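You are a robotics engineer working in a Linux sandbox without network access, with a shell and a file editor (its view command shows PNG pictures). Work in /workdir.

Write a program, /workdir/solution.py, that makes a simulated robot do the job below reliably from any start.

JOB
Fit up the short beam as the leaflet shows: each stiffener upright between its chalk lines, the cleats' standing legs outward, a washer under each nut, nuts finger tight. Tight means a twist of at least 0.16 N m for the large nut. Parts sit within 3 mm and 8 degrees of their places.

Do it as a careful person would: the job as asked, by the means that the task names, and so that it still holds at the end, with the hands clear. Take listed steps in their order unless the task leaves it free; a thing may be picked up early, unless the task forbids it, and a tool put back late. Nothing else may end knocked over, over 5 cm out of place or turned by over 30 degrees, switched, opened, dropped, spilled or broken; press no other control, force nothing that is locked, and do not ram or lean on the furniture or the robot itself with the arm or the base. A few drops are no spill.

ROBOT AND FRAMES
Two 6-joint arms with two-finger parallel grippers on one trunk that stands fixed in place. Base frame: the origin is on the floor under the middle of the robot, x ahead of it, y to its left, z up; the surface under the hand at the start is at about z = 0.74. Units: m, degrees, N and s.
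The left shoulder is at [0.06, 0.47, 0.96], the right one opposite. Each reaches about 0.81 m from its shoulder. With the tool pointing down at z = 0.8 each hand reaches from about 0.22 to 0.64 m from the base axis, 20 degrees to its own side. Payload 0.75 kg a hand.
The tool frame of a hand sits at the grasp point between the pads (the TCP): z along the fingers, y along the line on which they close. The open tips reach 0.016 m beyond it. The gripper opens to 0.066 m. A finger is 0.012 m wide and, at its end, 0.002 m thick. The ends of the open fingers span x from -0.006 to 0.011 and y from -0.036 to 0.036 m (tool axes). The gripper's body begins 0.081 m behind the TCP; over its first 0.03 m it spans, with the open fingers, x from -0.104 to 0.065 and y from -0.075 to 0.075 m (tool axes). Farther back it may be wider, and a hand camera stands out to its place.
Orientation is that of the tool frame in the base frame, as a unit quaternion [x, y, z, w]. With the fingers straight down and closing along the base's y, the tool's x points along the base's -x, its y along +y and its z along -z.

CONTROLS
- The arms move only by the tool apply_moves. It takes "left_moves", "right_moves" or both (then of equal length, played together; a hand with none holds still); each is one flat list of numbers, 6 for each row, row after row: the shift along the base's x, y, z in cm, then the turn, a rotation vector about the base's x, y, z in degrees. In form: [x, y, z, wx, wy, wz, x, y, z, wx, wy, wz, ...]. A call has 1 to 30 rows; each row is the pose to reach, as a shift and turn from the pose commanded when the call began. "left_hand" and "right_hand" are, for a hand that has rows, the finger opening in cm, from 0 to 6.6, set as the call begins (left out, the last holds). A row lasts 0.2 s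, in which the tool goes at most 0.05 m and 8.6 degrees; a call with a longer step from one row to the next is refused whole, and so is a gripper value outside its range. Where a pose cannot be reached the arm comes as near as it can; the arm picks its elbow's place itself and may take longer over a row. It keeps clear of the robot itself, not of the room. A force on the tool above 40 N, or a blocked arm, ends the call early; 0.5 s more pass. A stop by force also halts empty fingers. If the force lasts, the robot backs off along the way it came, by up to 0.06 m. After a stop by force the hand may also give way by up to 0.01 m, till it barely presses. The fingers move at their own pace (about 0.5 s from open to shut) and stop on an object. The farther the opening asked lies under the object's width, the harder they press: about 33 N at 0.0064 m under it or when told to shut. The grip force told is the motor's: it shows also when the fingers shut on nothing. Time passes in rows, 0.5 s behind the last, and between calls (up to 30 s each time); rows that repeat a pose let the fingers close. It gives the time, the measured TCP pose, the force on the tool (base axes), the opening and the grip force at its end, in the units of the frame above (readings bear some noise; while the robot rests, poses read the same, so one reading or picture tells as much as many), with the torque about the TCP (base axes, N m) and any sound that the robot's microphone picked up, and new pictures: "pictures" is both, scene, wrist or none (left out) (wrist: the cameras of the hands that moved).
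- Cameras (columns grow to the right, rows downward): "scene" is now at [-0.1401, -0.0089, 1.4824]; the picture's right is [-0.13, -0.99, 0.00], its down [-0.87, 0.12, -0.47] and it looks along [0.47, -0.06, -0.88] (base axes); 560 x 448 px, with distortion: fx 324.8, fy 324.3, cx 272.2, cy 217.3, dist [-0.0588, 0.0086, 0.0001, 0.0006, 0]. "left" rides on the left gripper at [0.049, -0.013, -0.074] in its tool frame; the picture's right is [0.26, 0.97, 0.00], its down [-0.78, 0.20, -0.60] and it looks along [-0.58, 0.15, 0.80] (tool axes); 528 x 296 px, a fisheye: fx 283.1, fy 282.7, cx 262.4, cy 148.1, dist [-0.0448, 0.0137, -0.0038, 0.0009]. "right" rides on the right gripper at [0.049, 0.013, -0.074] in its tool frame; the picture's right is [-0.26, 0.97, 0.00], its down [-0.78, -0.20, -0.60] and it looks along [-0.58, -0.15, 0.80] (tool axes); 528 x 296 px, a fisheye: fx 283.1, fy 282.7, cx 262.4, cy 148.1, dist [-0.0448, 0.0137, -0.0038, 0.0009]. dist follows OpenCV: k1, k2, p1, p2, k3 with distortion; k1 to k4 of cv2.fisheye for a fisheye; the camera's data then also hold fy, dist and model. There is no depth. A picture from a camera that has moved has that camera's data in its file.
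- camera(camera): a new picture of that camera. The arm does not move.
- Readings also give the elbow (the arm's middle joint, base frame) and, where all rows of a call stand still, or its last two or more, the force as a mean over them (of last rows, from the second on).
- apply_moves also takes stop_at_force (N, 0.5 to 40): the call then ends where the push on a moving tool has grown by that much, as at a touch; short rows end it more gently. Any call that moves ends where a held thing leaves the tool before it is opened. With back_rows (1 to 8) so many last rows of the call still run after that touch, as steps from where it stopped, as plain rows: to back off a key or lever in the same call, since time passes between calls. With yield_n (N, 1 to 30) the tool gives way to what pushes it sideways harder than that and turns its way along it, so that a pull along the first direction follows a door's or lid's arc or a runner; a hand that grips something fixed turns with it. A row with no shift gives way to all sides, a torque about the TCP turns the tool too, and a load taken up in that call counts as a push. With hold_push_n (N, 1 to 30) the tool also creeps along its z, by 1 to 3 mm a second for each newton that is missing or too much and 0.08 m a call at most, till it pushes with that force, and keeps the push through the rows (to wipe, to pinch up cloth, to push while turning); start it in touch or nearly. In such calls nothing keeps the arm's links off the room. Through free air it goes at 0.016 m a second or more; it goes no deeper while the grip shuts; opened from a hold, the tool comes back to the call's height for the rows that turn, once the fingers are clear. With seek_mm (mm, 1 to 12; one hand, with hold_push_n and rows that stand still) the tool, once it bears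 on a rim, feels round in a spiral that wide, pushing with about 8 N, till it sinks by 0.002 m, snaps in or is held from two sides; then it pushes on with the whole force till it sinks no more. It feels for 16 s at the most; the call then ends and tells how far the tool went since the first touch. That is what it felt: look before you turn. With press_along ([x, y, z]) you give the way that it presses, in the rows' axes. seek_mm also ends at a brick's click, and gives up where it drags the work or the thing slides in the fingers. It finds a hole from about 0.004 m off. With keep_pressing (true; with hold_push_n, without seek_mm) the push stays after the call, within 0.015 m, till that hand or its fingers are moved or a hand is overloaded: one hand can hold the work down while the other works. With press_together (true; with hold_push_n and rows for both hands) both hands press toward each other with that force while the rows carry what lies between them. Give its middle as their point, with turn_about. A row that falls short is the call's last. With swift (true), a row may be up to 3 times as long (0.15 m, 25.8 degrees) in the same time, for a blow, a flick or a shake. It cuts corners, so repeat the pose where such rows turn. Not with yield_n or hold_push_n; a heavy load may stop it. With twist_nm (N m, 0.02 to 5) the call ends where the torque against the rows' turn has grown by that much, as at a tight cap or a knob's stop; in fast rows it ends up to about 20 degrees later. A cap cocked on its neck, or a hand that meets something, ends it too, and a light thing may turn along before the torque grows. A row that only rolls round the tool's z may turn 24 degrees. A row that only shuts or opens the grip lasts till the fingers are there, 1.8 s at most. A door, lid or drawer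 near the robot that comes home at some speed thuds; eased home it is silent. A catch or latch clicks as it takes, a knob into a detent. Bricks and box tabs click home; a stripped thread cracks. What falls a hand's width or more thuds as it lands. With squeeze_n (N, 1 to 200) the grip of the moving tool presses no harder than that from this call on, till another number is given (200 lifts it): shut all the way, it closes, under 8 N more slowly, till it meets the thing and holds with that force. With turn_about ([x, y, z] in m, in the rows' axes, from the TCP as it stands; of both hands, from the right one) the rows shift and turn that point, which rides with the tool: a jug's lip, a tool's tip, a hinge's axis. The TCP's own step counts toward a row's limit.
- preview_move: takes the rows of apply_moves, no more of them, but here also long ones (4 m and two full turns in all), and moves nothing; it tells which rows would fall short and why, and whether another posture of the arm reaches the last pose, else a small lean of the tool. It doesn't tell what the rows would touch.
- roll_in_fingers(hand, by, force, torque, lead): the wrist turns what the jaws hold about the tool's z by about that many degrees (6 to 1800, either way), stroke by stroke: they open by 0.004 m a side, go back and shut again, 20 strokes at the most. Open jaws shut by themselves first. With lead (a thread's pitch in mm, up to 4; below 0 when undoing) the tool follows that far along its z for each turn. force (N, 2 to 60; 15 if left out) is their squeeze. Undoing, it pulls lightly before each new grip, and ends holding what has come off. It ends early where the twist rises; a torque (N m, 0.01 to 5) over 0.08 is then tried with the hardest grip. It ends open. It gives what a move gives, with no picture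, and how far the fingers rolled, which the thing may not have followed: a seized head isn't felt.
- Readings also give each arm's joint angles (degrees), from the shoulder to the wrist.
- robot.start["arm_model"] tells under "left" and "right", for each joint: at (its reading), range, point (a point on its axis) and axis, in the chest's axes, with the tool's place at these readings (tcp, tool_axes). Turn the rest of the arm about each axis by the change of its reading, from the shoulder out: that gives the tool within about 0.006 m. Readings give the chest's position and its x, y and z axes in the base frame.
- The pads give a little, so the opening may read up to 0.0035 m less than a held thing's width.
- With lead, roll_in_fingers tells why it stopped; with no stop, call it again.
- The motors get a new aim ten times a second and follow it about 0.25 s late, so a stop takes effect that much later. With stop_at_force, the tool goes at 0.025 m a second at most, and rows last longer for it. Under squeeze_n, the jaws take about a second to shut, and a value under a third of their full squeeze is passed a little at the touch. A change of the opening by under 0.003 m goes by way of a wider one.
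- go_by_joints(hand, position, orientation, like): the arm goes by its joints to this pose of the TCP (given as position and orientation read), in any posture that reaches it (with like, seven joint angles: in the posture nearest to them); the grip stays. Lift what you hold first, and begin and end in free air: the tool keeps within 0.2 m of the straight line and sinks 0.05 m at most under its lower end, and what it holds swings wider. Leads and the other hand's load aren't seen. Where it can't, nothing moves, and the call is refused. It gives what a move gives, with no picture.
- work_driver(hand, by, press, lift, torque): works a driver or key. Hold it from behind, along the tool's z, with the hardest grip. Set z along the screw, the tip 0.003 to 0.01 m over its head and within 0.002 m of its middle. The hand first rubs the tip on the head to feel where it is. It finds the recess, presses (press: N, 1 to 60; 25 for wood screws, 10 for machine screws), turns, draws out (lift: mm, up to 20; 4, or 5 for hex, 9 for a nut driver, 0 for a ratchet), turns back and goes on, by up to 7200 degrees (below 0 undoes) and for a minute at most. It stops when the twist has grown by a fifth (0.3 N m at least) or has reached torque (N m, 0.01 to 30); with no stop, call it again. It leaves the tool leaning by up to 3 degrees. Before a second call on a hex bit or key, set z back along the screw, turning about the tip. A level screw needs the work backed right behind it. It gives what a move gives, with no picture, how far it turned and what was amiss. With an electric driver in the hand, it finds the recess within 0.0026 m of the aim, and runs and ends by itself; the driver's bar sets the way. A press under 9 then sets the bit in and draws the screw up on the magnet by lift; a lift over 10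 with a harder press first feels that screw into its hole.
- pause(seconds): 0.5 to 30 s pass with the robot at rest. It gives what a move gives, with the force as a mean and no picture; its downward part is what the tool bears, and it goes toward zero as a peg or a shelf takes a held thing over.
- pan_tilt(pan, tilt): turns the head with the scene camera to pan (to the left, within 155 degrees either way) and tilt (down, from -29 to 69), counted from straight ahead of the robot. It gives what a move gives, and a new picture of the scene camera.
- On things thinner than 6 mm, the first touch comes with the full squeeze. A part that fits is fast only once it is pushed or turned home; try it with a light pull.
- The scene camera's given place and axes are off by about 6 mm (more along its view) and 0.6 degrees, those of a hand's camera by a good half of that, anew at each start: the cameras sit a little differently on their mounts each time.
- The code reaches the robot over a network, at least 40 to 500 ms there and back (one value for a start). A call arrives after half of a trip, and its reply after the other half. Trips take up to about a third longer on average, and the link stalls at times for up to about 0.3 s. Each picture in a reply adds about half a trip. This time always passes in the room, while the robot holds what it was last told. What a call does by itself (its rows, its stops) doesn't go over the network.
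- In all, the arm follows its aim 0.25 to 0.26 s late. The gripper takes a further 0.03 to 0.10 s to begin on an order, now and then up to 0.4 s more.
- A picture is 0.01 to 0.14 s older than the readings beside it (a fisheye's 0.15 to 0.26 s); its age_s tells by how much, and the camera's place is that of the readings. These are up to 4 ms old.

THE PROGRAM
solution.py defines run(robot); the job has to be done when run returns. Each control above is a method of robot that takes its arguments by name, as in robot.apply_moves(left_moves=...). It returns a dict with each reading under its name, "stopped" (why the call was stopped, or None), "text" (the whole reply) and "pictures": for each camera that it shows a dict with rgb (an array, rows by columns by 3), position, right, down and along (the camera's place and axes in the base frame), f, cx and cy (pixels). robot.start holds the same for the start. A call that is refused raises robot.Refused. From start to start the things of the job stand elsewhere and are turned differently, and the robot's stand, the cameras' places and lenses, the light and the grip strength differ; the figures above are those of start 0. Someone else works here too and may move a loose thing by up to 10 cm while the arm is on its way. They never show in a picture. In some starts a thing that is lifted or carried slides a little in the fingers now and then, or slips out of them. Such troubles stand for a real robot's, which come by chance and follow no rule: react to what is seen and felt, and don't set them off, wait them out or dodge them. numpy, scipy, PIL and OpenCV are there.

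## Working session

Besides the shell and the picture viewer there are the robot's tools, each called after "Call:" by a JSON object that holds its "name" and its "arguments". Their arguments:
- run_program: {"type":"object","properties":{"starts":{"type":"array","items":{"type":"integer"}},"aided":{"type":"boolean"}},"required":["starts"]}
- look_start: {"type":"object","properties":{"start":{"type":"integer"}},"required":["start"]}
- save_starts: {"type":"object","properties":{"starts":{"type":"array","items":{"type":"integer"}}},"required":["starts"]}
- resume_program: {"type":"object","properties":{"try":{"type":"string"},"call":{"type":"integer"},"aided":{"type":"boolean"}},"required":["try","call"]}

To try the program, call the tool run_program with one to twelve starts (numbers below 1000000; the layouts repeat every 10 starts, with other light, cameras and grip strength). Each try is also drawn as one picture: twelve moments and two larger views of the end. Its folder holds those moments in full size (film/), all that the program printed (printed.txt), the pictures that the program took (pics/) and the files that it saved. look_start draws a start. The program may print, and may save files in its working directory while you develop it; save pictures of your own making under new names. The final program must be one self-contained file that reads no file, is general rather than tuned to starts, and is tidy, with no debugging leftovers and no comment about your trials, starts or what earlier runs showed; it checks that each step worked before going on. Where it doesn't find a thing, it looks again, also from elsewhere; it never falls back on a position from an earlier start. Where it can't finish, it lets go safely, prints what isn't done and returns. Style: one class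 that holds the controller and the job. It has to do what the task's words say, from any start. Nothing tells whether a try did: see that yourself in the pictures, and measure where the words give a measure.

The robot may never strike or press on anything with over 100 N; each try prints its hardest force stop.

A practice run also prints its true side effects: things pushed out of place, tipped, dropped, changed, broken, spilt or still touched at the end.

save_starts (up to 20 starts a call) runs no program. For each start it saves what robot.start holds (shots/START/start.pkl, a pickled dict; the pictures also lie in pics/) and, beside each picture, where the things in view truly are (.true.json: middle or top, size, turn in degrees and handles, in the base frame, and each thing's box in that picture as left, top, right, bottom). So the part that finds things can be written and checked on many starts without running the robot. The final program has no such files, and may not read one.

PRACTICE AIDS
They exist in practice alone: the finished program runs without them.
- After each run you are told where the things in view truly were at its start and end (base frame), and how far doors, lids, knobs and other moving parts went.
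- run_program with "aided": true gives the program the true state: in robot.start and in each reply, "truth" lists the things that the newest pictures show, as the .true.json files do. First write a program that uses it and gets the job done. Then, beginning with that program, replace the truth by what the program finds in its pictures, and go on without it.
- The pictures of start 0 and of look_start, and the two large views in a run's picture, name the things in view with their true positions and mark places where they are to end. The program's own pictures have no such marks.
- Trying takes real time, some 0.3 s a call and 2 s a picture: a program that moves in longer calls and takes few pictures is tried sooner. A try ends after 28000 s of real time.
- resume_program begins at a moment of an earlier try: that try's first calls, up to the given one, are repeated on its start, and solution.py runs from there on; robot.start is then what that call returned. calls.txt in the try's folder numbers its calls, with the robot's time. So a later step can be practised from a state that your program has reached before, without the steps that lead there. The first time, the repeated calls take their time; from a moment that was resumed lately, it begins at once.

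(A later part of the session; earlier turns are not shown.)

```bash
cd /workdir; cat src/f_plan.py
```

```text
    # ------------------------------------------------------------ planning
    # A way is a grip with the tool's pose at one place, and a cost.

    def solids(self, *without, fixed=True):
        """All that stands on the bench, but for what the hands hold."""
        away = [*without, *(arm.part for arm in self.arms.values())]
        solids = [body for thing in self.things if all(thing is not other for other in away)
                  for body in placed(SHAPES[thing.kind], thing.pose)]
        return solids + (placed(SHAPES["beam"], self.beam) + [PLATFORM]) * fixed

    def strain(self, hand, tool, rise=0.0, load=0.0):
        """How hard a pose, one that much higher and lifting a load there are: from 0 for easy to 1 at the limits."""
        span = stretch(hand, tool)
        if not 0.2 < span < REACH:
            return np.inf
        q = self.motor_angles(hand, tool)
        heavy = shoulder_torque(hand, q, load) - self.arms[hand].strength + 1.25 if load else 0
        q = q / DEG
        return max((span - 0.54) / (REACH - 0.54), (-q[2] - 50) / 16, (q[1] - 55) / 14.3, (abs(q[3]) - 60) / 40,
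                   (30 - q[4]) / 18, (q[4] - 100) / 20, (abs(q[5]) - 130) / 33, heavy,
                   self.strain(hand, shifted(tool, rise * UP)) if rise else 0)

    @staticmethod
    def room(hand, opening, tool, solids):
        """How freely the hand stands at a pose; that its fingertips come close to a floor does not count."""
        return clearance(hand_shape(hand, opening), shifted(tool, 0.002 * UP), solids + [BENCH_TOP])

    def way_at(self, kind, pose, grip, solids, rise, load=0.0, blockers=()):
        """The best way to hold a part at a pose by a grip and raise it, with a view past the blockers."""
        reached, ways = [], []
        for turn in range(0, 360, {"washer": 20, "nut": 10}.get(kind, PERIOD[kind])):
            tool = pose @ level((0, 0, 0), turn * DEG) @ grip.pose
            if (strain := self.strain(grip.hand, tool, rise, load)) < 1:
                off_flats, wrist = abs(wrap(turn, PERIOD[kind])), to_polar(grip.hand, tool)[3] / np.pi
                reached.append((strain ** 2 + 0.3 * wrist ** 2 + 0.06 * off_flats, tool))
        for cost, tool in sorted(reached, key=lambda option: option[0]):
            if ways and cost > cheapest(ways).cost:
                break
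            room = self.room(grip.hand, grip.opening, tool, solids)
            if room > 0.002:
                eye = carry(tool, MOUNT[grip.hand][:3, 3] - 0.04 * UP)
                unseen = hidden(blockers, eye, carry(pose, SHAPES[kind].points[::5]), 0).mean()
                ways.append(SimpleNamespace(grip=grip, tool=tool, cost=cost + 2 * unseen + max(2 - room / 0.0025, 0)))
        return cheapest(ways)

    def sweep(self, grip, point, opening, solids, rise, margin=0.002):
        """The widest range of turns (low, high) through which a hand can take a round part at a point, or None."""
        middle = np.arctan2(*(point - SHOULDER[grip.hand])[1::-1]) - heading_of(grip.pose)

        def works(turn):
            tool = level(point, middle + turn * DEG) @ grip.pose
            return self.strain(grip.hand, tool, rise) < 1 and self.room(grip.hand, opening, tool, solids) > margin

        for step in (12, 2):
            turns = np.arange(-180, 180, step)
            starts, ends = np.flatnonzero(np.diff(np.r_[0, list(map(works, turns)), 0])).reshape(-1, 2).T
            if len(starts):
                low, high = turns[starts[np.argmax(ends - starts)]], turns[ends[np.argmax(ends - starts)] - 1]
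                while works(low - 1):
                    low -= 1
                while works(high + 1):
                    high += 1
                return middle + low * DEG, middle + high * DEG
        return None

    def way_to_seat(self, kind, seat, grip, solids):
        """A washer is let go over its seat, higher where room is short; a nut is set on the top of its stud."""
        facts = KINDS[kind]
        if kind in ("stiffener", "cleat"):
            return self.way_at(kind, seat, grip, solids, facts.hover)
        for rise in (0.005, 0.009, 0.013, 0.016) if kind == "washer" else (facts.entry - facts.probe,):
            point = seat[:3, 3] + rise * UP
            turns = self.sweep(grip, point, facts.release, solids, facts.hover - rise)
            if turns and turns[1] - turns[0] > 3 * DEG:
                low, high = turns
                spare = min(20 * DEG, (high - low) / 2)
                turn = high - spare / 2 if kind == "nut" else np.clip(-heading_of(grip.pose), low + spare, high - spare)
                return SimpleNamespace(grip=grip, tool=level(point, turn) @ grip.pose,
                                       cost=0.4 / (high - low) + 50 * rise * (kind == "washer"))
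        return None

    def ways_to_take(self, part, grips, rise, load):
        others = self.solids(part)
        solids = others + placed(SHAPES[part.kind], part.pose) * (not self.fallen(part))
        ways = [way for grip in grips if (way := self.way_at(part.kind, part.pose, grip, solids, rise, load, others))]
        for way in ways:
            way.cost += way.grip.cost
        return sorted(ways, key=lambda way: way.cost)

    @staticmethod
    def fallen(part):
        return rest_of(part.kind, part.pose) > 0

    def sits_in(self, part, seat):
        """Whether a stiffener stands in the beam so near a seat that it need only be slid there."""
        off = np.abs(carry(inverse(seat), part.pose[:3, 3]))
        square = abs(part.pose[:3, 0] @ seat[:3, 0]) > 0.93 and lean_of(part.pose) < 8 * DEG
        return part.kind == "stiffener" and square and (off < (0.006, 0.03, 0.025)).all()

    def on_bench(self, pose):
        return pose[2, 3] < self.beam[2, 3] - BEARER + 0.002

    def can_lift(self, part, pose):
        """Whether the beam leaves the way up free."""
        solids = placed(SHAPES["beam"], self.beam)
        return not self.on_bench(pose) or all(clearance(SHAPES[part.kind], shifted(pose, rise * UP), solids) > 0.0025
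                                              for rise in (0.006, 0.02, 0.05))

    def well_on_bench(self, part, pose):
        return depth_in(self.bench, carry(pose, SHAPES[part.kind].points[::3]) + 0.05 * UP).min() > 0.018

    def free_spots(self, part, leans=()):
        """Poses on the bench where the part would lie clear of all else; upright, unless leans are given."""
        yaws = np.arange(0, 360 if leans else PERIOD[part.kind], 30 if leans or KINDS[part.kind].mass else 360) * DEG
        thing, solids, spots = SHAPES[part.kind], self.solids(part), []
        rows = np.arange(0.27, self.beam[0, 3] + 0.06, 0.025 if part.kind == "stiffener" else 0.04)
        for x, y, yaw, lean in product(rows, np.arange(-0.5, 0.51, 0.05), yaws, leans or [np.eye(3)]):
            pose = frame((x, y, self.beam[2, 3] - BEARER - (thing.points @ lean[2]).min()), rot_z(yaw) @ lean)
            if self.well_on_bench(part, pose) and clearance(thing, pose, solids, 0.03) > (0.028 if leans else 0.016):
                spots.append(pose)
        return spots

    def way_down(self, part, grip, here, spots):
        """The best way to put a part on one of these spots from the tool's pose here, or None."""
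        hand, solids, ways = grip.hand, self.solids(part), []
        q = self.motor_angles(hand, here)
        for spot in sorted(spots, key=lambda spot: apart(spot, here)):
            if way := self.way_at(part.kind, spot, grip, solids, 0.025):
                raising = max(q[1] - self.motor_angles(hand, way.tool)[1], 0) * self.overloaded(hand, q)
                way.cost += 5 * apart(spot, here) + 20 * raising + lean_of(spot) % (np.pi / 2)
                ways.append(way)
            if len(ways) > 60:
                break
        return cheapest(ways)

    def drag_spots(self, part):
        """Poses to which the part can slide straight over the bench."""
        thing, solids, spots = SHAPES[part.kind], self.solids(part), []
        now = min(clearance(thing, part.pose, solids), 0.002) - 0.0005
        for angle in np.arange(12) * np.pi / 6:
            for centimetres in range(1, 13):
                pose = shifted(part.pose, centimetres / 100 * rot_z(angle)[:, 0])
                room = clearance(thing, pose, solids)
                if room < now:
                    break
                if centimetres % 3 == 0 and room > 0.01 and self.can_lift(part, pose) and self.well_on_bench(part, pose):
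                    spots.append(pose)
        return spots

    def detour(self, part, takes, onward, dragging):
        """The best leg to a place on the bench where one of the onward ways (if any are given) can take the part.
        A nut that may be wedged under the beam is best pulled square to it, and by a jaw's face."""
        wedged = part.kind == "nut" and not self.can_lift(part, part.pose)
        takes, onward = ([way for hand in SIDE for way in [way for way in ways if way.grip.hand == hand][:5]]
                         for ways in (takes, sorted(onward, key=lambda way: way.cost + way.grip.cost)))

        def leg_to(spot, solids):
            there = solids and solids + placed(SHAPES[part.kind], spot)
            rest = min((way.cost + way.grip.cost + take.cost for way in onward
                        if (take := self.way_at(part.kind, spot, way.grip, there, 0.02, KINDS[part.kind].mass))),
                       default=None)
            if not onward:
                rest = 20 * min(abs(apart(spot, frame(point)) - 0.42) for point in SHOULDER.values())
            legs = []
            for take in takes if rest is not None else ():
                hand, slid = take.grip.hand, shifted(take.tool, spot[:3, 3] - part.pose[:3, 3])
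                if not dragging:
                    put = self.way_at(part.kind, spot, take.grip, solids, 0.02)
                elif self.strain(hand, slid) < 1 and self.room(hand, take.grip.opening, slid, solids) > 0.002:
                    way = (slid - take.tool)[:3, 3] / apart(spot, part.pose)
                    slant, across = abs(np.prod(way @ self.beam[:3, :2])), 1 - abs(way @ slid[:3, 1])
                    put = SimpleNamespace(tool=slid, cost=self.strain(hand, slid) ** 2 + wedged * (16 * slant + 2 * across))
                else:
                    put = None
                if put:
                    legs.append(SimpleNamespace(take=take, put=put.tool, manner="drag" if dragging else "relay",
                                                cost=1.5 + take.cost + put.cost + rest + apart(spot, part.pose)))
            return cheapest(legs)

        spots = self.drag_spots(part) if dragging else self.free_spots(part)
        ranked = sorted((leg.cost, index) for index, spot in enumerate(spots) if (leg := leg_to(spot, [])))
        solids, legs = self.solids(part), []
        for cost, index in ranked:
            if legs and cost > cheapest(legs).cost - 0.3:
                break
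            legs += filter(None, [leg_to(spots[index], solids)])
        return cheapest(legs)

    def plan(self, part, seat, burden=1.0):
        """The next leg of a part's way: straight to its seat, else carried or dragged to a better place.
        The arm must be able to lift that share of its weight."""
        kind, solids, on_bench = part.kind, self.solids(part), self.on_bench(part.pose)
        grips = grips_for(kind, not part.holder)
        rise = KINDS[kind].hover if part.pose[2, 3] > self.beam[2, 3] + 0.02 else 0.02
        rise, load = (0.01, 0.0) if self.sits_in(part, seat) else (rise, burden * KINDS[kind].mass)
        takes = self.ways_to_take(part, grips, rise, load) if self.can_lift(part, part.pose) else []
        legs = []
        for take in takes:
            if legs and take.cost > cheapest(legs).cost:
                break
            if put := self.way_to_seat(kind, seat, take.grip, solids):
                legs.append(SimpleNamespace(take=take, put=put.tool, manner="seat", cost=take.cost + put.cost))
        if legs and cheapest(legs).cost < 3 or self.sits_in(part, seat):
            return cheapest(legs)
        onward = list(filter(None, (self.way_to_seat(kind, seat, grip, solids) for grip in grips_for(kind, True))))
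        if takes and onward:
            legs += filter(None, [self.detour(part, takes, onward, False)])
        if not legs and onward and on_bench and kind != "washer":
            takes = self.ways_to_take(part, grips_for(kind, True, True), 0.0, 0.0)
            return self.detour(part, takes, onward, True) or self.detour(part, takes, [], True)
        return cheapest(legs)
```

```bash
cd /workdir; cat src/g_handle.py
```

```text
    # ------------------------------------------------------------ handling

    def use(self, hand):
        """Makes room for a hand by parking the other."""
        self.park("left" if hand == "right" else "right")

    def view_of(self, hand, tool, back):
        """A free pose drawn back along the fingers, from which the camera sees the place between them."""
        view, solids = tool @ frame((0, 0, -back)), self.solids()
        while self.room(hand, round(self.arms[hand].opening, 3), view, solids) < 0.005:
            view = shifted(view, 0.005 * UP)
        return from_polar(hand, to_polar(hand, view), REACH)

    def reach_for(self, part, way):
        """Closes in on a part, looking as it goes. Returns False if the part lies otherwise than planned for."""
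        hand, grip, planned = way.grip.hand, inverse(part.pose) @ way.tool, inverse(self.beam) @ part.pose
        liftable = self.can_lift(part, part.pose)
        self.use(hand)
        for step, back in enumerate((0.075, 0.035, 0.035)[part.seen_close:]):
            before = inverse(self.beam) @ part.pose
            go = self.move if step else self.travel
            go(hand, self.view_of(hand, part.pose @ grip, back), opening=way.grip.opening, look=True)
            pic = self.look(hand)
            if not self.sight_part(pic, part, 0.012 if part.seen_close else 0.02):
                self.forget(part)
                self.notice(pic, part.kind)
                return False
            change = untwist(inverse(planned) @ inverse(self.beam) @ part.pose)
            if np.linalg.norm(change[:3]) > 0.008 or np.linalg.norm(change[3:]) > 6 * DEG:
                return False
            if liftable and not self.can_lift(part, part.pose):
                return False
            tool, solids = part.pose @ grip, self.solids(part) if self.fallen(part) else self.solids()
            if self.strain(hand, tool) > 1.1 or self.room(hand, way.grip.opening, tool, solids) < 0.001:
                return False
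            if back < 0.05 and apart(before, inverse(self.beam) @ part.pose) < 0.004:
                break
        self.move(hand, tool @ frame((0, 0, -0.012)), 0.015)
        self.move(hand, tool, 0.004)
        self.settle(hand, tool, 0.001, 2)
        if np.linalg.norm(gap(self.tool(hand), tool)[:3]) > 0.003:
            part.seen_close = False
            raise RuntimeError(f"the hand did not get to the {part.kind}")
        return True

    def gripping(self, hand):
        width = self.arms[hand].grip.width
        return width - 0.004 < self.reply[hand + "_grip_width"] < width * 1.25 + 0.001

    def shut(self, grip):
        """Shuts the fingers. Returns whether they hold something of the grip's width."""
        self.arms[grip.hand].grip = grip
        self.send(grip.hand, [self.arms[grip.hand].aim], 0.0)
        return self.gripping(grip.hand)

    def grasp(self, part, grip):
        hand, arm = grip.hand, self.arms[grip.hand]
        if not self.shut(grip):
            self.forget(part)
            raise RuntimeError(f"the fingers missed the {part.kind}")
        turn = wrap(yaw_of(inverse(part.pose) @ self.tool(hand) @ inverse(grip.pose)), PERIOD[part.kind] * DEG)
        lying = part.pose @ level((0, 0, 0), yaw_of(inverse(part.pose) @ self.tool(hand) @ inverse(grip.pose)) - turn)
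        off = untwist(inverse(self.tool(hand)) @ lying @ grip.pose) * (1, 0, 1, 0, 1, 0)
        arm.part, arm.hold, part.holder = part, twist(off) @ inverse(grip.pose), None

    def let_go(self, hand, opening):
        """Opens without a jerk, notes where the part was left, and draws back for a look at it."""
        arm = self.arms[hand]
        part, pose = arm.part, self.tool(hand) @ arm.hold
        self.relax(hand, opening)
        part.pose, part.stray, arm.part = level(pose[:3, 3], yaw_of(pose)), False, None
        self.move(hand, self.view_of(hand, self.tool(hand), 0.04), 0.012, look=True)
        return self.look(hand)

    def tool_for(self, hand, pose, planned):
        """The tool's pose that brings the held part to a pose, as near upright as room and reach allow."""
        arm = self.arms[hand]
        error = gap(planned @ arm.hold, pose)[3:]
        if arm.part.kind in ("washer", "nut"):
            error = np.cross((planned @ arm.hold)[:3, 2], UP)
        options = []
        for share in (1, 0.5, 0):
            tool = moved(planned, np.r_[0, 0, 0, error * share])
            tool = shifted(tool, pose[:3, 3] - (tool @ arm.hold)[:3, 3])
            if np.linalg.norm(error) * (1 - share) < 4 * DEG:
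                room = self.room(hand, KINDS[arm.part.kind].release, tool, self.solids())
                cost = max(self.strain(hand, tool, 0.02) - 1, 0) * 3 + max(0.002 - room, 0) * 500 + (1 - share) / 10
                options.append(SimpleNamespace(tool=tool, cost=cost))
        if cheapest(options).cost > 2:
            raise RuntimeError(f"the {arm.part.kind} has slid too far in the fingers")
        return cheapest(options).tool

    def work_loose(self, hand, way):
        """Pulls steadily at a nut that may stick under the beam, no harder than the grip bears. Tells if it came."""
        start = self.tool(hand)
        along = abs(way @ start[:3, 1])
        for limit in [0.006] + [0.0105] * 12:
            pull = way / max(along / 0.018, np.sqrt(max(way @ way - along ** 2, 0)) / limit, 1)
            goal = shifted(start, (self.tool(hand) - start)[:3, 3] * (1, 1, 0) + pull)
            if self.move(hand, goal, 0.006, free=False):
                break
            came = apart(self.tool(hand), goal) < 0.45 * np.linalg.norm(pull)
            if not came:
                self.reply = self.robot.pause(seconds=6)
            if came or apart(self.tool(hand), start) > 0.014 or not self.gripping(hand):
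                return self.gripping(hand)
        return False

    def drag(self, hand, goal):
        """Slides the held part over the bench, which bears its weight, and sees how far it has come."""
        arm, start = self.arms[hand], self.tool(hand)
        part, way = arm.part, (goal - start)[:3, 3] * (1, 1, 0)
        if part.kind != "nut" or self.work_loose(hand, way):
            self.move(hand, shifted(start, way - 0.001 * UP), 0.008, free=False)
        self.leave(hand, arm.grip.opening + 0.006)

    def leave(self, hand, opening):
        """Lets go of a part on the bench, and finds how it lies."""
        arm = self.arms[hand]
        part, leaning = arm.part, lean_of(self.tool(hand) @ arm.hold) > 20 * DEG
        pic = self.let_go(hand, opening)
        part.pose = level((*part.pose[:2, 3], self.beam[2, 3] - BEARER), yaw_of(part.pose))
        part.seen_close, part.stray = False, leaning
        if leaning or not self.sight_part(pic, part, 0.025):
            part.stray = True
            self.confirm(part)

    def set_down(self, hand, put, grip):
        """Puts the held part on the bench."""
        arm, pose = self.arms[hand], put @ inverse(grip.pose)
        arm.load = KINDS[arm.part.kind].mass
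        self.hop(hand, shifted(put, 0.025 * UP), look=True)
        self.look(hand)
        tool = put if lean_of(pose) > 20 * DEG else self.tool_for(hand, pose, put)
        self.move(hand, shifted(tool, 0.006 * UP), 0.01, free=tool is not put)
        self.move(hand, shifted(tool, -0.002 * UP), 0.003, free=False)
        self.leave(hand, grip.opening)

    def put_aside(self, hand):
        """Puts the held part on a free place of the bench nearby; if it cannot stand there, then as it lay."""
        arm, here = self.arms[hand], self.tool(hand)
        part, grip = arm.part, SimpleNamespace(**{**vars(arm.grip), "pose": inverse(arm.hold)})
        for leans in ([], RESTS[part.kind][1:]):
            if way := self.way_down(part, grip, here, self.free_spots(part, leans)):
                return self.set_down(hand, way.tool, grip)
        raise RuntimeError(f"there is no room to put the {part.kind} down")

    def stand_up(self, part):
        """Takes a part that has fallen over. A stiffener is passed to the other hand, which sets it upright;
        any other part is put down leaning, so that it tips to a better rest."""
        grips, leans = rescue_grips(part.kind, rest_of(part.kind, part.pose))
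        spots = self.free_spots(part, leans) if leans else []
        for take in self.ways_to_take(part, grips, 0.03, 0.0)[:12]:
            if put := self.way_down(part, take.grip, take.tool, spots) if leans else self.meeting(take.grip):
                break
        else:
            part.seen_close = False
            self.confirm(part)
            raise RuntimeError(f"no hand can stand a {part.kind} up")
        if self.reach_for(part, take):
            self.grasp(part, take.grip)
            if leans:
                self.set_down(take.grip.hand, put.tool, take.grip)
            else:
                self.hand_over(take.grip.hand, put)
                self.put_aside(put.grip.hand)

    def meeting(self, grip):
        """Where a stiffener held by its long edges is best shown to the other hand, and that hand's grip on it."""
        giver, takes, ways = grip.hand, [], []
        solids = placed(hand_shape(giver, grip.opening), grip.pose)
        for take, turn in product(grips_for("stiffener", True, True), (0, np.pi)):
            pose = level((0, 0, 0), turn) @ take.pose
            if take.hand != giver and clearance(hand_shape(take.hand, take.opening), pose, solids) > 0.008:
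                takes.append(SimpleNamespace(**{**vars(take), "pose": pose}))
        for x, yaw, roll, take in product((0.33, 0.38), range(0, 360, 20), (35, 45, 55), takes):
            pose = frame((x, 0, self.beam[2, 3] + 0.17), rot_z(yaw * DEG) @ rot_x(roll * DEG))
            strain = max(self.strain(giver, pose @ grip.pose), self.strain(take.hand, pose @ take.pose))
            if strain < 0.95 and SIDE[giver] * (pose @ (take.pose - grip.pose))[1, 2] > 0.7:
                ways.append(SimpleNamespace(pose=pose, grip=take, cost=strain + take.cost))
        return cheapest(ways)

    def hand_over(self, giver, meeting):
        arm, grip = self.arms[giver], meeting.grip
        part, taker, arm.load = arm.part, grip.hand, KINDS[arm.part.kind].mass
        self.travel(giver, meeting.pose @ inverse(arm.hold), look=True)
        self.look(giver)
        self.settle(giver, meeting.pose @ inverse(arm.hold), 0.002)
        tool = self.tool(giver) @ arm.hold @ grip.pose
        self.travel(taker, tool @ frame((0, 0, -0.09)), opening=grip.opening)
        self.move(taker, tool, 0.01, free=False)
        if np.linalg.norm(gap(self.tool(taker), tool)[:3]) > 0.008 or not self.shut(grip):
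            self.relax(taker, grip.opening)
            self.move(taker, tool @ frame((0, 0, -0.09)), 0.015)
            self.park(taker)
            raise RuntimeError("the stiffener could not be passed to the other hand")
        other, arm.part = self.arms[taker], None
        other.part, other.hold, other.load = part, inverse(grip.pose), arm.load
        self.relax(giver, arm.grip.opening)
        self.move(giver, self.tool(giver) @ frame((0, 0, -0.09)), 0.015)
        self.park(giver)

    def askew(self, hand, tool):
        """The turn about its middle that gives a held stiffener room between the flanges, and the hand most ease."""
        middle, solids = frame((tool @ self.arms[hand].hold)[:3, 3]), self.solids()
        ways = []
        for turn in np.array([18, -18, 14, -14, 10, -10]) * DEG:
            turned = middle @ level((0, 0, 0), turn) @ inverse(middle) @ tool
            strain = self.strain(hand, turned, KINDS["stiffener"].hover)
            if strain < 1 and self.room(hand, PLATE_THICK, turned, solids) > 0.002:
                ways.append(SimpleNamespace(turn=turn, cost=strain - 10 * abs(turn)))
        return cheapest(ways).turn if ways else 0.0

    def insert(self, hand, seat, put, grip):
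        """Carries the held part over its seat and lowers it till it is home; it feels round if it stands on top.
        A stiffener goes down askew and is squared on the web."""
        arm, kind = self.arms[hand], self.arms[hand].part.kind
        facts, put, arm.load = KINDS[kind], inverse(self.beam) @ put, KINDS[kind].mass
        last = (put @ inverse(grip.pose))[2, 3] - seat[2, 3]
        inside, nudge, turn = max(facts.entry - facts.probe, last), np.zeros(3), 0.0

        def at(height):
            goal = self.beam @ put @ inverse(grip.pose) @ level((0, 0, 0), turn)
            return shifted(self.tool_for(hand, goal, goal @ grip.pose), nudge + (height - last) * UP)

        def off_seat():
            if not self.gripping(hand):
                raise RuntimeError(f"the {kind} slipped out")
            return (self.tool(hand) @ arm.hold - at(0) @ arm.hold)[:3, 3]

        def lower(height, stride):
            self.move(hand, at(height), stride, free=False)
            return off_seat()

        def is_in(off):
            return off[2] - inside + (np.linalg.norm(off[:2]) + 0.001) * (kind == "nut") < 0.004

        def enter():
            self.travel(hand, at(facts.hover + 0.008), look=True)
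            self.look(hand)
            for x, y in ((0, 0), (0, 0), (1, 0), (-1, 0), (0, 1), (0, -1), (2, 0), (-2, 0)):
                nudge[:2] = 0.0022 * np.array([x + y, 0] if kind == "stiffener" else [x, y]) * (1 + (turn != 0))
                self.move(hand, at(facts.entry + 0.006), 0.012, look=True)
                self.look(hand)
                self.settle(hand, at(facts.entry + 0.004))
                if is_in(lower(inside - 0.004 * (kind == "nut"), 0.003)):
                    return
                if kind == "cleat":
                    circle = [shifted(at(inside), 0.003 * rot_z(a)[:, 0]) for a in np.arange(13) * np.pi / 6]
                    self.follow(hand, circle + [at(inside)], free=False)
                    if is_in(off_seat()):
                        return
                self.move(hand, shifted(self.tool(hand), 0.008 * UP), 0.008, free=False)
            raise RuntimeError(f"the {kind} would not go in")

        if kind == "stiffener" and not (self.sits_in(arm.part, self.beam @ seat) and off_seat()[2] < 0.002):
            turn = self.askew(hand, at(0))
        if not self.sits_in(arm.part, self.beam @ seat):
            enter()
        for _ in range(5 if last < inside - 0.001 else 0):
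            lower(last + 0.004, 0.005)
            if turn:
                lower(-0.003, 0.002)
                turn, nudge[:] = 0.0, 0
                self.follow(hand, between(self.tool(hand), at(0.001), 0.002, 2 * DEG), free=False)
                nudge[0] = off_seat()[0]
            off = lower(last - 0.001, 0.002)
            if off[2] > last + 0.002:
                off = lower(last - 0.003, 0.002)
            if kind != "stiffener" or abs(off[1]) < 0.0012 and off[2] < 0.004:
                break
            if off[2] > 0.004:
                turn = self.askew(hand, at(0))

    def is_seated(self, pic, part, seat, within=0.002, share=0.6):
        """Measures a part against its seat; a stiffener at its top, whose edges show best."""
        kind, goal = part.kind, self.beam @ seat
        turn = yaw_of(part.pose) - yaw_of(goal)
        goal = goal @ level((0, 0, 0), turn - wrap(turn, PERIOD[kind] * DEG))
        spread = {"stiffener": spread_of((0.0005, 0.002, 0.001), (0.15, 0.5, 1.5)),
                  "cleat": spread_of((0.001, 0.001, 0.002), (1, 1, 1.5)),
                  "washer": spread_of((0.0006, 0.0006, 0.003), (1, 1, 1.5))}[kind]
        fit = search(pic, SHAPES[kind], goal, spread, self.solids(part))
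        if not fit or fit.share < share:
            return False
        top = frame(PLATE_TALL * (kind == "stiffener") * UP)
        part.pose = level((fit.pose @ top - top)[:3, 3], yaw_of(fit.pose))
        error = untwist(inverse(goal @ top) @ fit.pose @ top)
        if kind == "washer":
            return error[2] < 0.012
        return np.linalg.norm(error[:3]) < within and np.linalg.norm(error[3:]) < 4 * DEG
```

```bash
cd /workdir; cat src/h_nuts.py src/i_job.py
```

```text
    # ------------------------------------------------------------ nuts

    def best_strokes(self, nut):
        """The grip that turns a seated nut furthest in a stroke. Where room is short it holds the nut higher, opens
        less and rolls at the ends, for the jaws turn a nut back that has not come half way to its next flat."""
        point, solids, options = self.seat_of(nut)[:3, 3], self.solids(nut), []
        for opening, higher in ((0.036, 0), (0.032, 0), (0.033, 0.0015), (0.032, 0.003)):
            for grip in sorted(grips_for("nut"), key=lambda grip: grip.cost):
                if options and grip.cost / 4 + 0.25 > cheapest(options).cost:
                    break
                grip.pose = shifted(grip.pose, higher * UP)
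                if not (turns := self.sweep(grip, point, opening, solids, 0.008, 0.002 - 0.001 * (opening < 0.035))):
                    continue
                way = SimpleNamespace(grip=grip, opening=opening, turns=turns, low=turns[0], high=turns[1])
                for _ in range(16):
                    free = [way.high - way.low < FAIR_STROKE and self.room(grip.hand, opening, tool, solids) > 0.0003
                            for tool in (on_nut(way, point, way.low - DEG), on_nut(way, point, way.high + DEG))]
                    way.low, way.high = way.low - free[0] * DEG, way.high + free[1] * DEG
                span = way.high - way.low + 0.01
                way.rolled = max(turns[0] - way.low, way.high - turns[1])
                way.step = (20 if span > 2 and grip.cost < 0.1 else 7.5) * DEG
                way.cost = (1 / min(span, 4.2) + 20 * max(SHORT_STROKE - span, 0) + 4 * max(FAIR_STROKE - span, 0)
                            + 3 * way.rolled + grip.cost / 4 + 150 * higher)
                options.append(way)
            if options and cheapest(options).cost < 1.2:
                break
        return cheapest(options)

    def sight_nut(self, pic, nut, share=0.6):
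        """Measures the nut's height and turn on its stud. Returns whether it is there."""
        seat = self.seat_of(nut)
        for doubt in (0.0012, 0.005):
            fits = [search(pic, SHAPES["nut"], level((*seat[:2, 3], nut.pose[2, 3]), yaw_of(nut.pose) + turn * DEG),
                           spread_of((0.0004, 0.0004, doubt), (0.7, 0.7, 5)), self.solids(nut), tries=2)
                    for turn in (0, 15, -15, 30)]
            fit = max(filter(None, fits), key=lambda fit: fit.value, default=None)
            if fit and fit.share > share and apart(fit.pose, seat) < 0.0015 and fit.pose[2, 3] > seat[2, 3] - 0.0015:
                nut.pose = level(fit.pose[:3, 3], yaw_of(fit.pose))
                return True
        return False

    def find_nut(self, hand, nut):
        """Like sight_nut, but with a second look from further back; a nut that has gone is a fault."""
        if not self.sight_nut(self.look(hand), nut):
            here = self.tool(hand)
            self.move(hand, self.view_of(hand, here, 0.03), 0.012, look=True)
            if not self.sight_nut(self.look(hand), nut):
                self.lose(nut, nut.pose[:3, 3])
                raise RuntimeError("a nut is not on its stud")
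            self.move(hand, here, 0.008)

    def twist_felt(self, hand):
        """The torque with which a nut holds against the hand, from the wrist's last joint."""
        along = read_pose(self.reply, hand)[:3, 2]
        return (np.dot(self.reply[hand + "_moment"], -along) - WRIST_FRICTION) / -along[2]

    def stroke(self, nut, way, start, end, step, press=0.0):
        """Turns the gripped nut clockwise, following its thread. Returns whether it met a hard stop."""
        hand, top = way.grip.hand, nut.pose[:3, 3] - press * UP
        poses = [on_nut(way, top - PITCH * (start - turn) / (2 * np.pi) * UP, turn)
                 for turn in np.linspace(start, end, int(np.ceil((start - end) / step)) + 1)[1:]]
        before, limit = yaw_of(self.tool(hand) @ inverse(way.grip.pose)), {} if way.rolled else {"twist_nm": TIGHT + 0.1}
        stop = self.follow(hand, poses, free=False, swift=step > 8 * DEG, **limit)
        turned = (before - yaw_of(self.tool(hand) @ inverse(way.grip.pose)) + 0.3) % (2 * np.pi) - 0.3
        nut.pose = screwed(nut.pose, turned)
        return bool(stop and "torque" in stop), start - turned if stop else end

    def tighten(self, nut, way, start, lag):
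        """Turns the gripped nut in small steps till it holds hard; a rolled grip feels no twist and takes one step."""
        if way.rolled or lag > 20 * DEG:
            end = max(start - np.clip(36 * DEG - lag, 6 * DEG, 15 * DEG), way.low)
            return self.stroke(nut, way, start, end, 7.5 * DEG)
        hard, turn, felt = False, start, 0.0
        while turn > way.low + DEG and not hard:
            end = max(turn - np.clip((TIGHT + 0.05 - felt) / 0.033, 3, 8) * DEG, way.low)
            stopped, turn = self.stroke(nut, way, turn, end, 4 * DEG)
            felt = self.twist_felt(way.grip.hand)
            hard = stopped or felt > TIGHT
        return hard, turn

    def start_nut(self, hand, index, grip):
        """Turns the nut that was just set on a stud as far as the hand can, pressing, and lets it go."""
        arm, facts = self.arms[hand], KINDS["nut"]
        nut, now = arm.part, yaw_of(self.tool(hand) @ inverse(grip.pose))
        nut.seat, nut.stray = index, False
        nut.pose = level(self.seat_of(nut)[:3, 3] + (facts.entry - facts.probe) * UP, now)
        low, high = self.sweep(grip, nut.pose[:3, 3], facts.release, self.solids(nut), 0.006) or (now, now)
        low, arm.part = now - (now - low + 0.2) % (2 * np.pi) + 0.2, None
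        if low < now - DEG:
            way = SimpleNamespace(grip=grip, turns=(low, now), rolled=0)
            self.stroke(nut, way, now, max(low, now - 5.5), 7.5 * DEG, PRESS)
        self.relax(hand, facts.release)

    def turn_back(self, nut, way, now, snug, look=False):
        """Opens and turns to the next stroke's start: on the nut's flats if they leave room, else as far as it goes.
        Gives that turn, and how far the nut lags behind it."""
        flats = way.high + 2 * DEG - (way.high + 2 * DEG - yaw_of(nut.pose)) % (60 * DEG)
        start = flats if flats > way.low + (3 if snug else 50) * DEG else way.high
        if look or abs(start - now) > 4 * DEG or self.arms[way.grip.hand].opening < 0.01:
            turns = np.linspace(now, start, int(abs(start - now) / way.step) + 2)
            self.follow(way.grip.hand, [on_nut(way, nut.pose[:3, 3], turn) for turn in turns], way.opening, wait=2,
                        look=look, swift=way.step > 8 * DEG)
        return start, (flats - start) % (60 * DEG)

    def close_on(self, nut, way, turn):
        """Grips a nut on its stud. A finger that has ridden onto it is lifted off and brought down anew."""
        hand, goal = way.grip.hand, on_nut(way, nut.pose[:3, 3], turn)
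        for _ in range(3):
            self.settle(hand, goal, 0.0012, 2)
            if np.linalg.norm(gap(self.tool(hand), goal)[:3]) < 0.0035:
                if self.shut(way.grip):
                    return
                self.relax(hand, way.opening)
            self.move(hand, shifted(goal, 0.014 * UP), 0.008)
            self.settle(hand, shifted(goal, 0.012 * UP))
            self.move(hand, goal, 0.004)
        raise RuntimeError("the fingers missed a nut")

    def run_down(self, nut):
        """Runs a nut down its stud, stroke by stroke, till it holds against the hand without giving way."""
        facts, way = KINDS["nut"], self.best_strokes(nut)
        if not way:
            raise RuntimeError("no hand can turn a nut")
        hand, now, seen = way.grip.hand, way.turns[1], None
        self.use(hand)
        self.travel(hand, shifted(on_nut(way, nut.pose[:3, 3], now), 0.015 * UP), opening=way.opening)
        lowest, unseen, idle, firm, snug, hard, effort = np.inf, np.inf, 0.0, 0, False, False, 0.0
        while idle < 4 * np.pi:
            if unseen > 2 or snug or hard:
                now, _ = self.turn_back(nut, way, now, snug, look=True)
                self.find_nut(hand, nut)
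                height = nut.pose[2, 3] - self.seat_of(nut)[2, 3]
                if snug and -2 * DEG < wrap(seen - yaw_of(nut.pose), 60 * DEG) < 4 * DEG and height < 0.0015:
                    firm += 2 * hard or 10 * DEG < effort < 50 * DEG
                else:
                    firm = 0
                if firm > 1:
                    nut.tight = True
                    return self.move(hand, self.view_of(hand, self.tool(hand), 0.025), 0.012)
                if height < lowest - 0.0004:
                    lowest, idle = height, 0.0
                seen, unseen = yaw_of(nut.pose), 0.0
            height = nut.pose[2, 3] - self.seat_of(nut)[2, 3]
            snug = not unseen and height < 0.0008 + 0.0003 * (snug or hard) + 0.00005 * idle
            start, lag = self.turn_back(nut, way, now, snug)
            self.close_on(nut, way, start)
            nut.pose, press = screwed(nut.pose, wrap(lag, 60 * DEG)), PRESS * (height > facts.entry - facts.probe - 0.002)
            if snug:
                hard, now = self.tighten(nut, way, start, lag)
            else:
                end = max(way.low, start - max(height - 0.0003, 0.0001) / PITCH * 2 * np.pi)
                hard, now = self.stroke(nut, way, start, end, 7.5 * DEG if press else way.step, press)
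            if hard or press or snug:
                self.relax(hand, way.opening)
            if not self.arms[hand].aim_known:
                self.jump(hand, on_nut(way, nut.pose[:3, 3], now))
            effort, low = lag + start - now, nut.pose[2, 3] - self.seat_of(nut)[2, 3] < 0.001
            unseen, idle = np.inf if low else unseen + effort, idle + max(start - now, 0.3)
        raise RuntimeError("a nut does not run down tight")

    # ------------------------------------------------------------ the job

    def open_seats(self, kind):
        taken = [part.seat for part in self.all_of(kind)]
        return [index for index in range(len(KINDS[kind].seats)) if index not in taken]

    def undone(self, kind):
        """How many seats of a kind still lack their part, or their nut's last turn."""
        return len(KINDS[kind].seats) - sum(part.seat is not None and (kind != "nut" or part.tight)
                                            for part in self.all_of(kind))

    def work_left(self):
        """What is still to do, in parts; a nut on its stud counts by its height."""
        heights = [nut.pose[2, 3] - self.seat_of(nut)[2, 3] for nut in self.started_nuts()]
        return sum(map(self.undone, STEPS)) - sum(0.9 - height / 0.02 for height in heights)

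    def started_nuts(self):
        return [nut for nut in self.all_of("nut") if nut.seat is not None and not nut.tight]

    def next_leg(self, kind):
        """Pairs loose parts with open seats by nearness, and gives the first pair that has a plan."""
        parts, indices = self.loose(kind), self.open_seats(kind)
        seats = [self.beam @ KINDS[kind].seats[index] for index in indices]
        distances = np.array([[apart(part.pose, seat) ** 2 for seat in seats] for part in parts])
        pairs = sorted(zip(*linear_sum_assignment(distances)), key=lambda pair: (not parts[pair[0]].seen_close, pair[1]))
        pairs += [pair for pair in product(range(len(parts)), range(len(seats))) if pair not in pairs]
        for burden, (i, j) in product((1, 0.85, 0) if KINDS[kind].mass else (1,), pairs):
            if leg := self.plan(parts[i], seats[j], burden):
                return parts[i], indices[j], leg
        return None

    def advance(self, kind):
        """Takes one part one leg further."""
        if kind == "nut" and self.started_nuts():
            return self.run_down(self.started_nuts()[0])
        if not self.loose(kind) or self.missing(kind) and not self.searched:
            self.scout(kind)
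            if not self.missing(kind):
                return None
        if not self.loose(kind):
            raise RuntimeError(f"a {kind} was not found")
        if fallen := [part for part in self.loose(kind) if self.fallen(part)]:
            return self.stand_up(fallen[0])
        if not (choice := self.next_leg(kind)):
            for part in self.loose(kind):
                self.confirm(part)
            raise RuntimeError(f"no way was found to move a {kind}")
        part, index, leg = choice
        grip, seat = leg.take.grip, KINDS[kind].seats[index]
        put = inverse(self.beam) @ leg.put
        if not self.reach_for(part, leg.take):
            return None
        self.grasp(part, grip)
        if leg.manner == "drag":
            return self.drag(grip.hand, self.beam @ put)
        if leg.manner == "relay":
            return self.set_down(grip.hand, self.beam @ put, grip)
        self.insert(grip.hand, seat, self.beam @ put, grip)
        if kind == "nut":
            return self.start_nut(grip.hand, index, grip)
        if not self.is_seated(self.let_go(grip.hand, KINDS[kind].release), part, seat):
            part.stray, part.seen_close = True, False
            raise RuntimeError(f"the {kind} is not on its seat")
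        part.seat = index
        if kind == "washer":
            part.pose = self.beam @ seat

    def recover(self):
        """Leaves the hands empty and open after a fault."""
        for hand, arm in self.arms.items():
            if arm.part and not self.gripping(hand):
                self.lose(arm.part, (self.tool(hand) @ arm.hold)[:3, 3])
                arm.part = None
            if arm.part:
                self.put_aside(hand)
            elif arm.opening < 0.01:
                self.relax(hand, min(self.reply[hand + "_grip_width"] + 0.012, 0.066))

    def inspect(self):
        """Looks once more at the stiffeners, which nothing holds in their places."""
        for part in self.all_of("stiffener"):
            pic = self.peer_at(self.seat_of(part)[:3, 3] + 0.02 * UP, 0.11)
            if pic and not self.is_seated(pic, part, KINDS["stiffener"].seats[part.seat], 0.003):
                part.seat, part.stray = None, True
                raise RuntimeError("a stiffener has left its place")
        self.inspected = True

    def prepare(self):
        for hand in SIDE:
            self.jump(hand, PARKED[hand])
        self.find_workplace()
        self.survey()
        for hand in SIDE:
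            if not self.learn_arm(hand):
                raise RuntimeError(f"the {hand} camera did not find the beam")
            self.park(hand)

    def fit_up(self):
        """Works through the leaflet's steps; gives up after several faults or many moves without headway."""
        least, patience = np.inf, 0
        while not self.inspected:
            if self.work_left() < least - 0.03:
                least, patience = self.work_left(), 24
            if (patience := patience - 1) < 0:
                return
            try:
                self.recover()
                kind = next(filter(self.undone, STEPS), None)
                self.advance(kind) if kind else self.inspect()
            except self.faults as fault:
                print("Trouble:", fault)
                patience -= 3

    def withdraw(self):
        self.recover()
        for hand in SIDE:
            self.park(hand)

    def do_job(self):
        for steps in ((self.prepare, self.fit_up), (self.withdraw,)):
            try:
                for step in steps:
                    step()
            except self.faults as fault:
                print("Stopped:", fault)
        left = [f"{count} x {kind}" for kind in STEPS if (count := self.undone(kind))]
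        print("Not done: " + ", ".join(left) if left else "The beam is fitted up.")


def run(robot):
    BeamFitter(robot).do_job()
```

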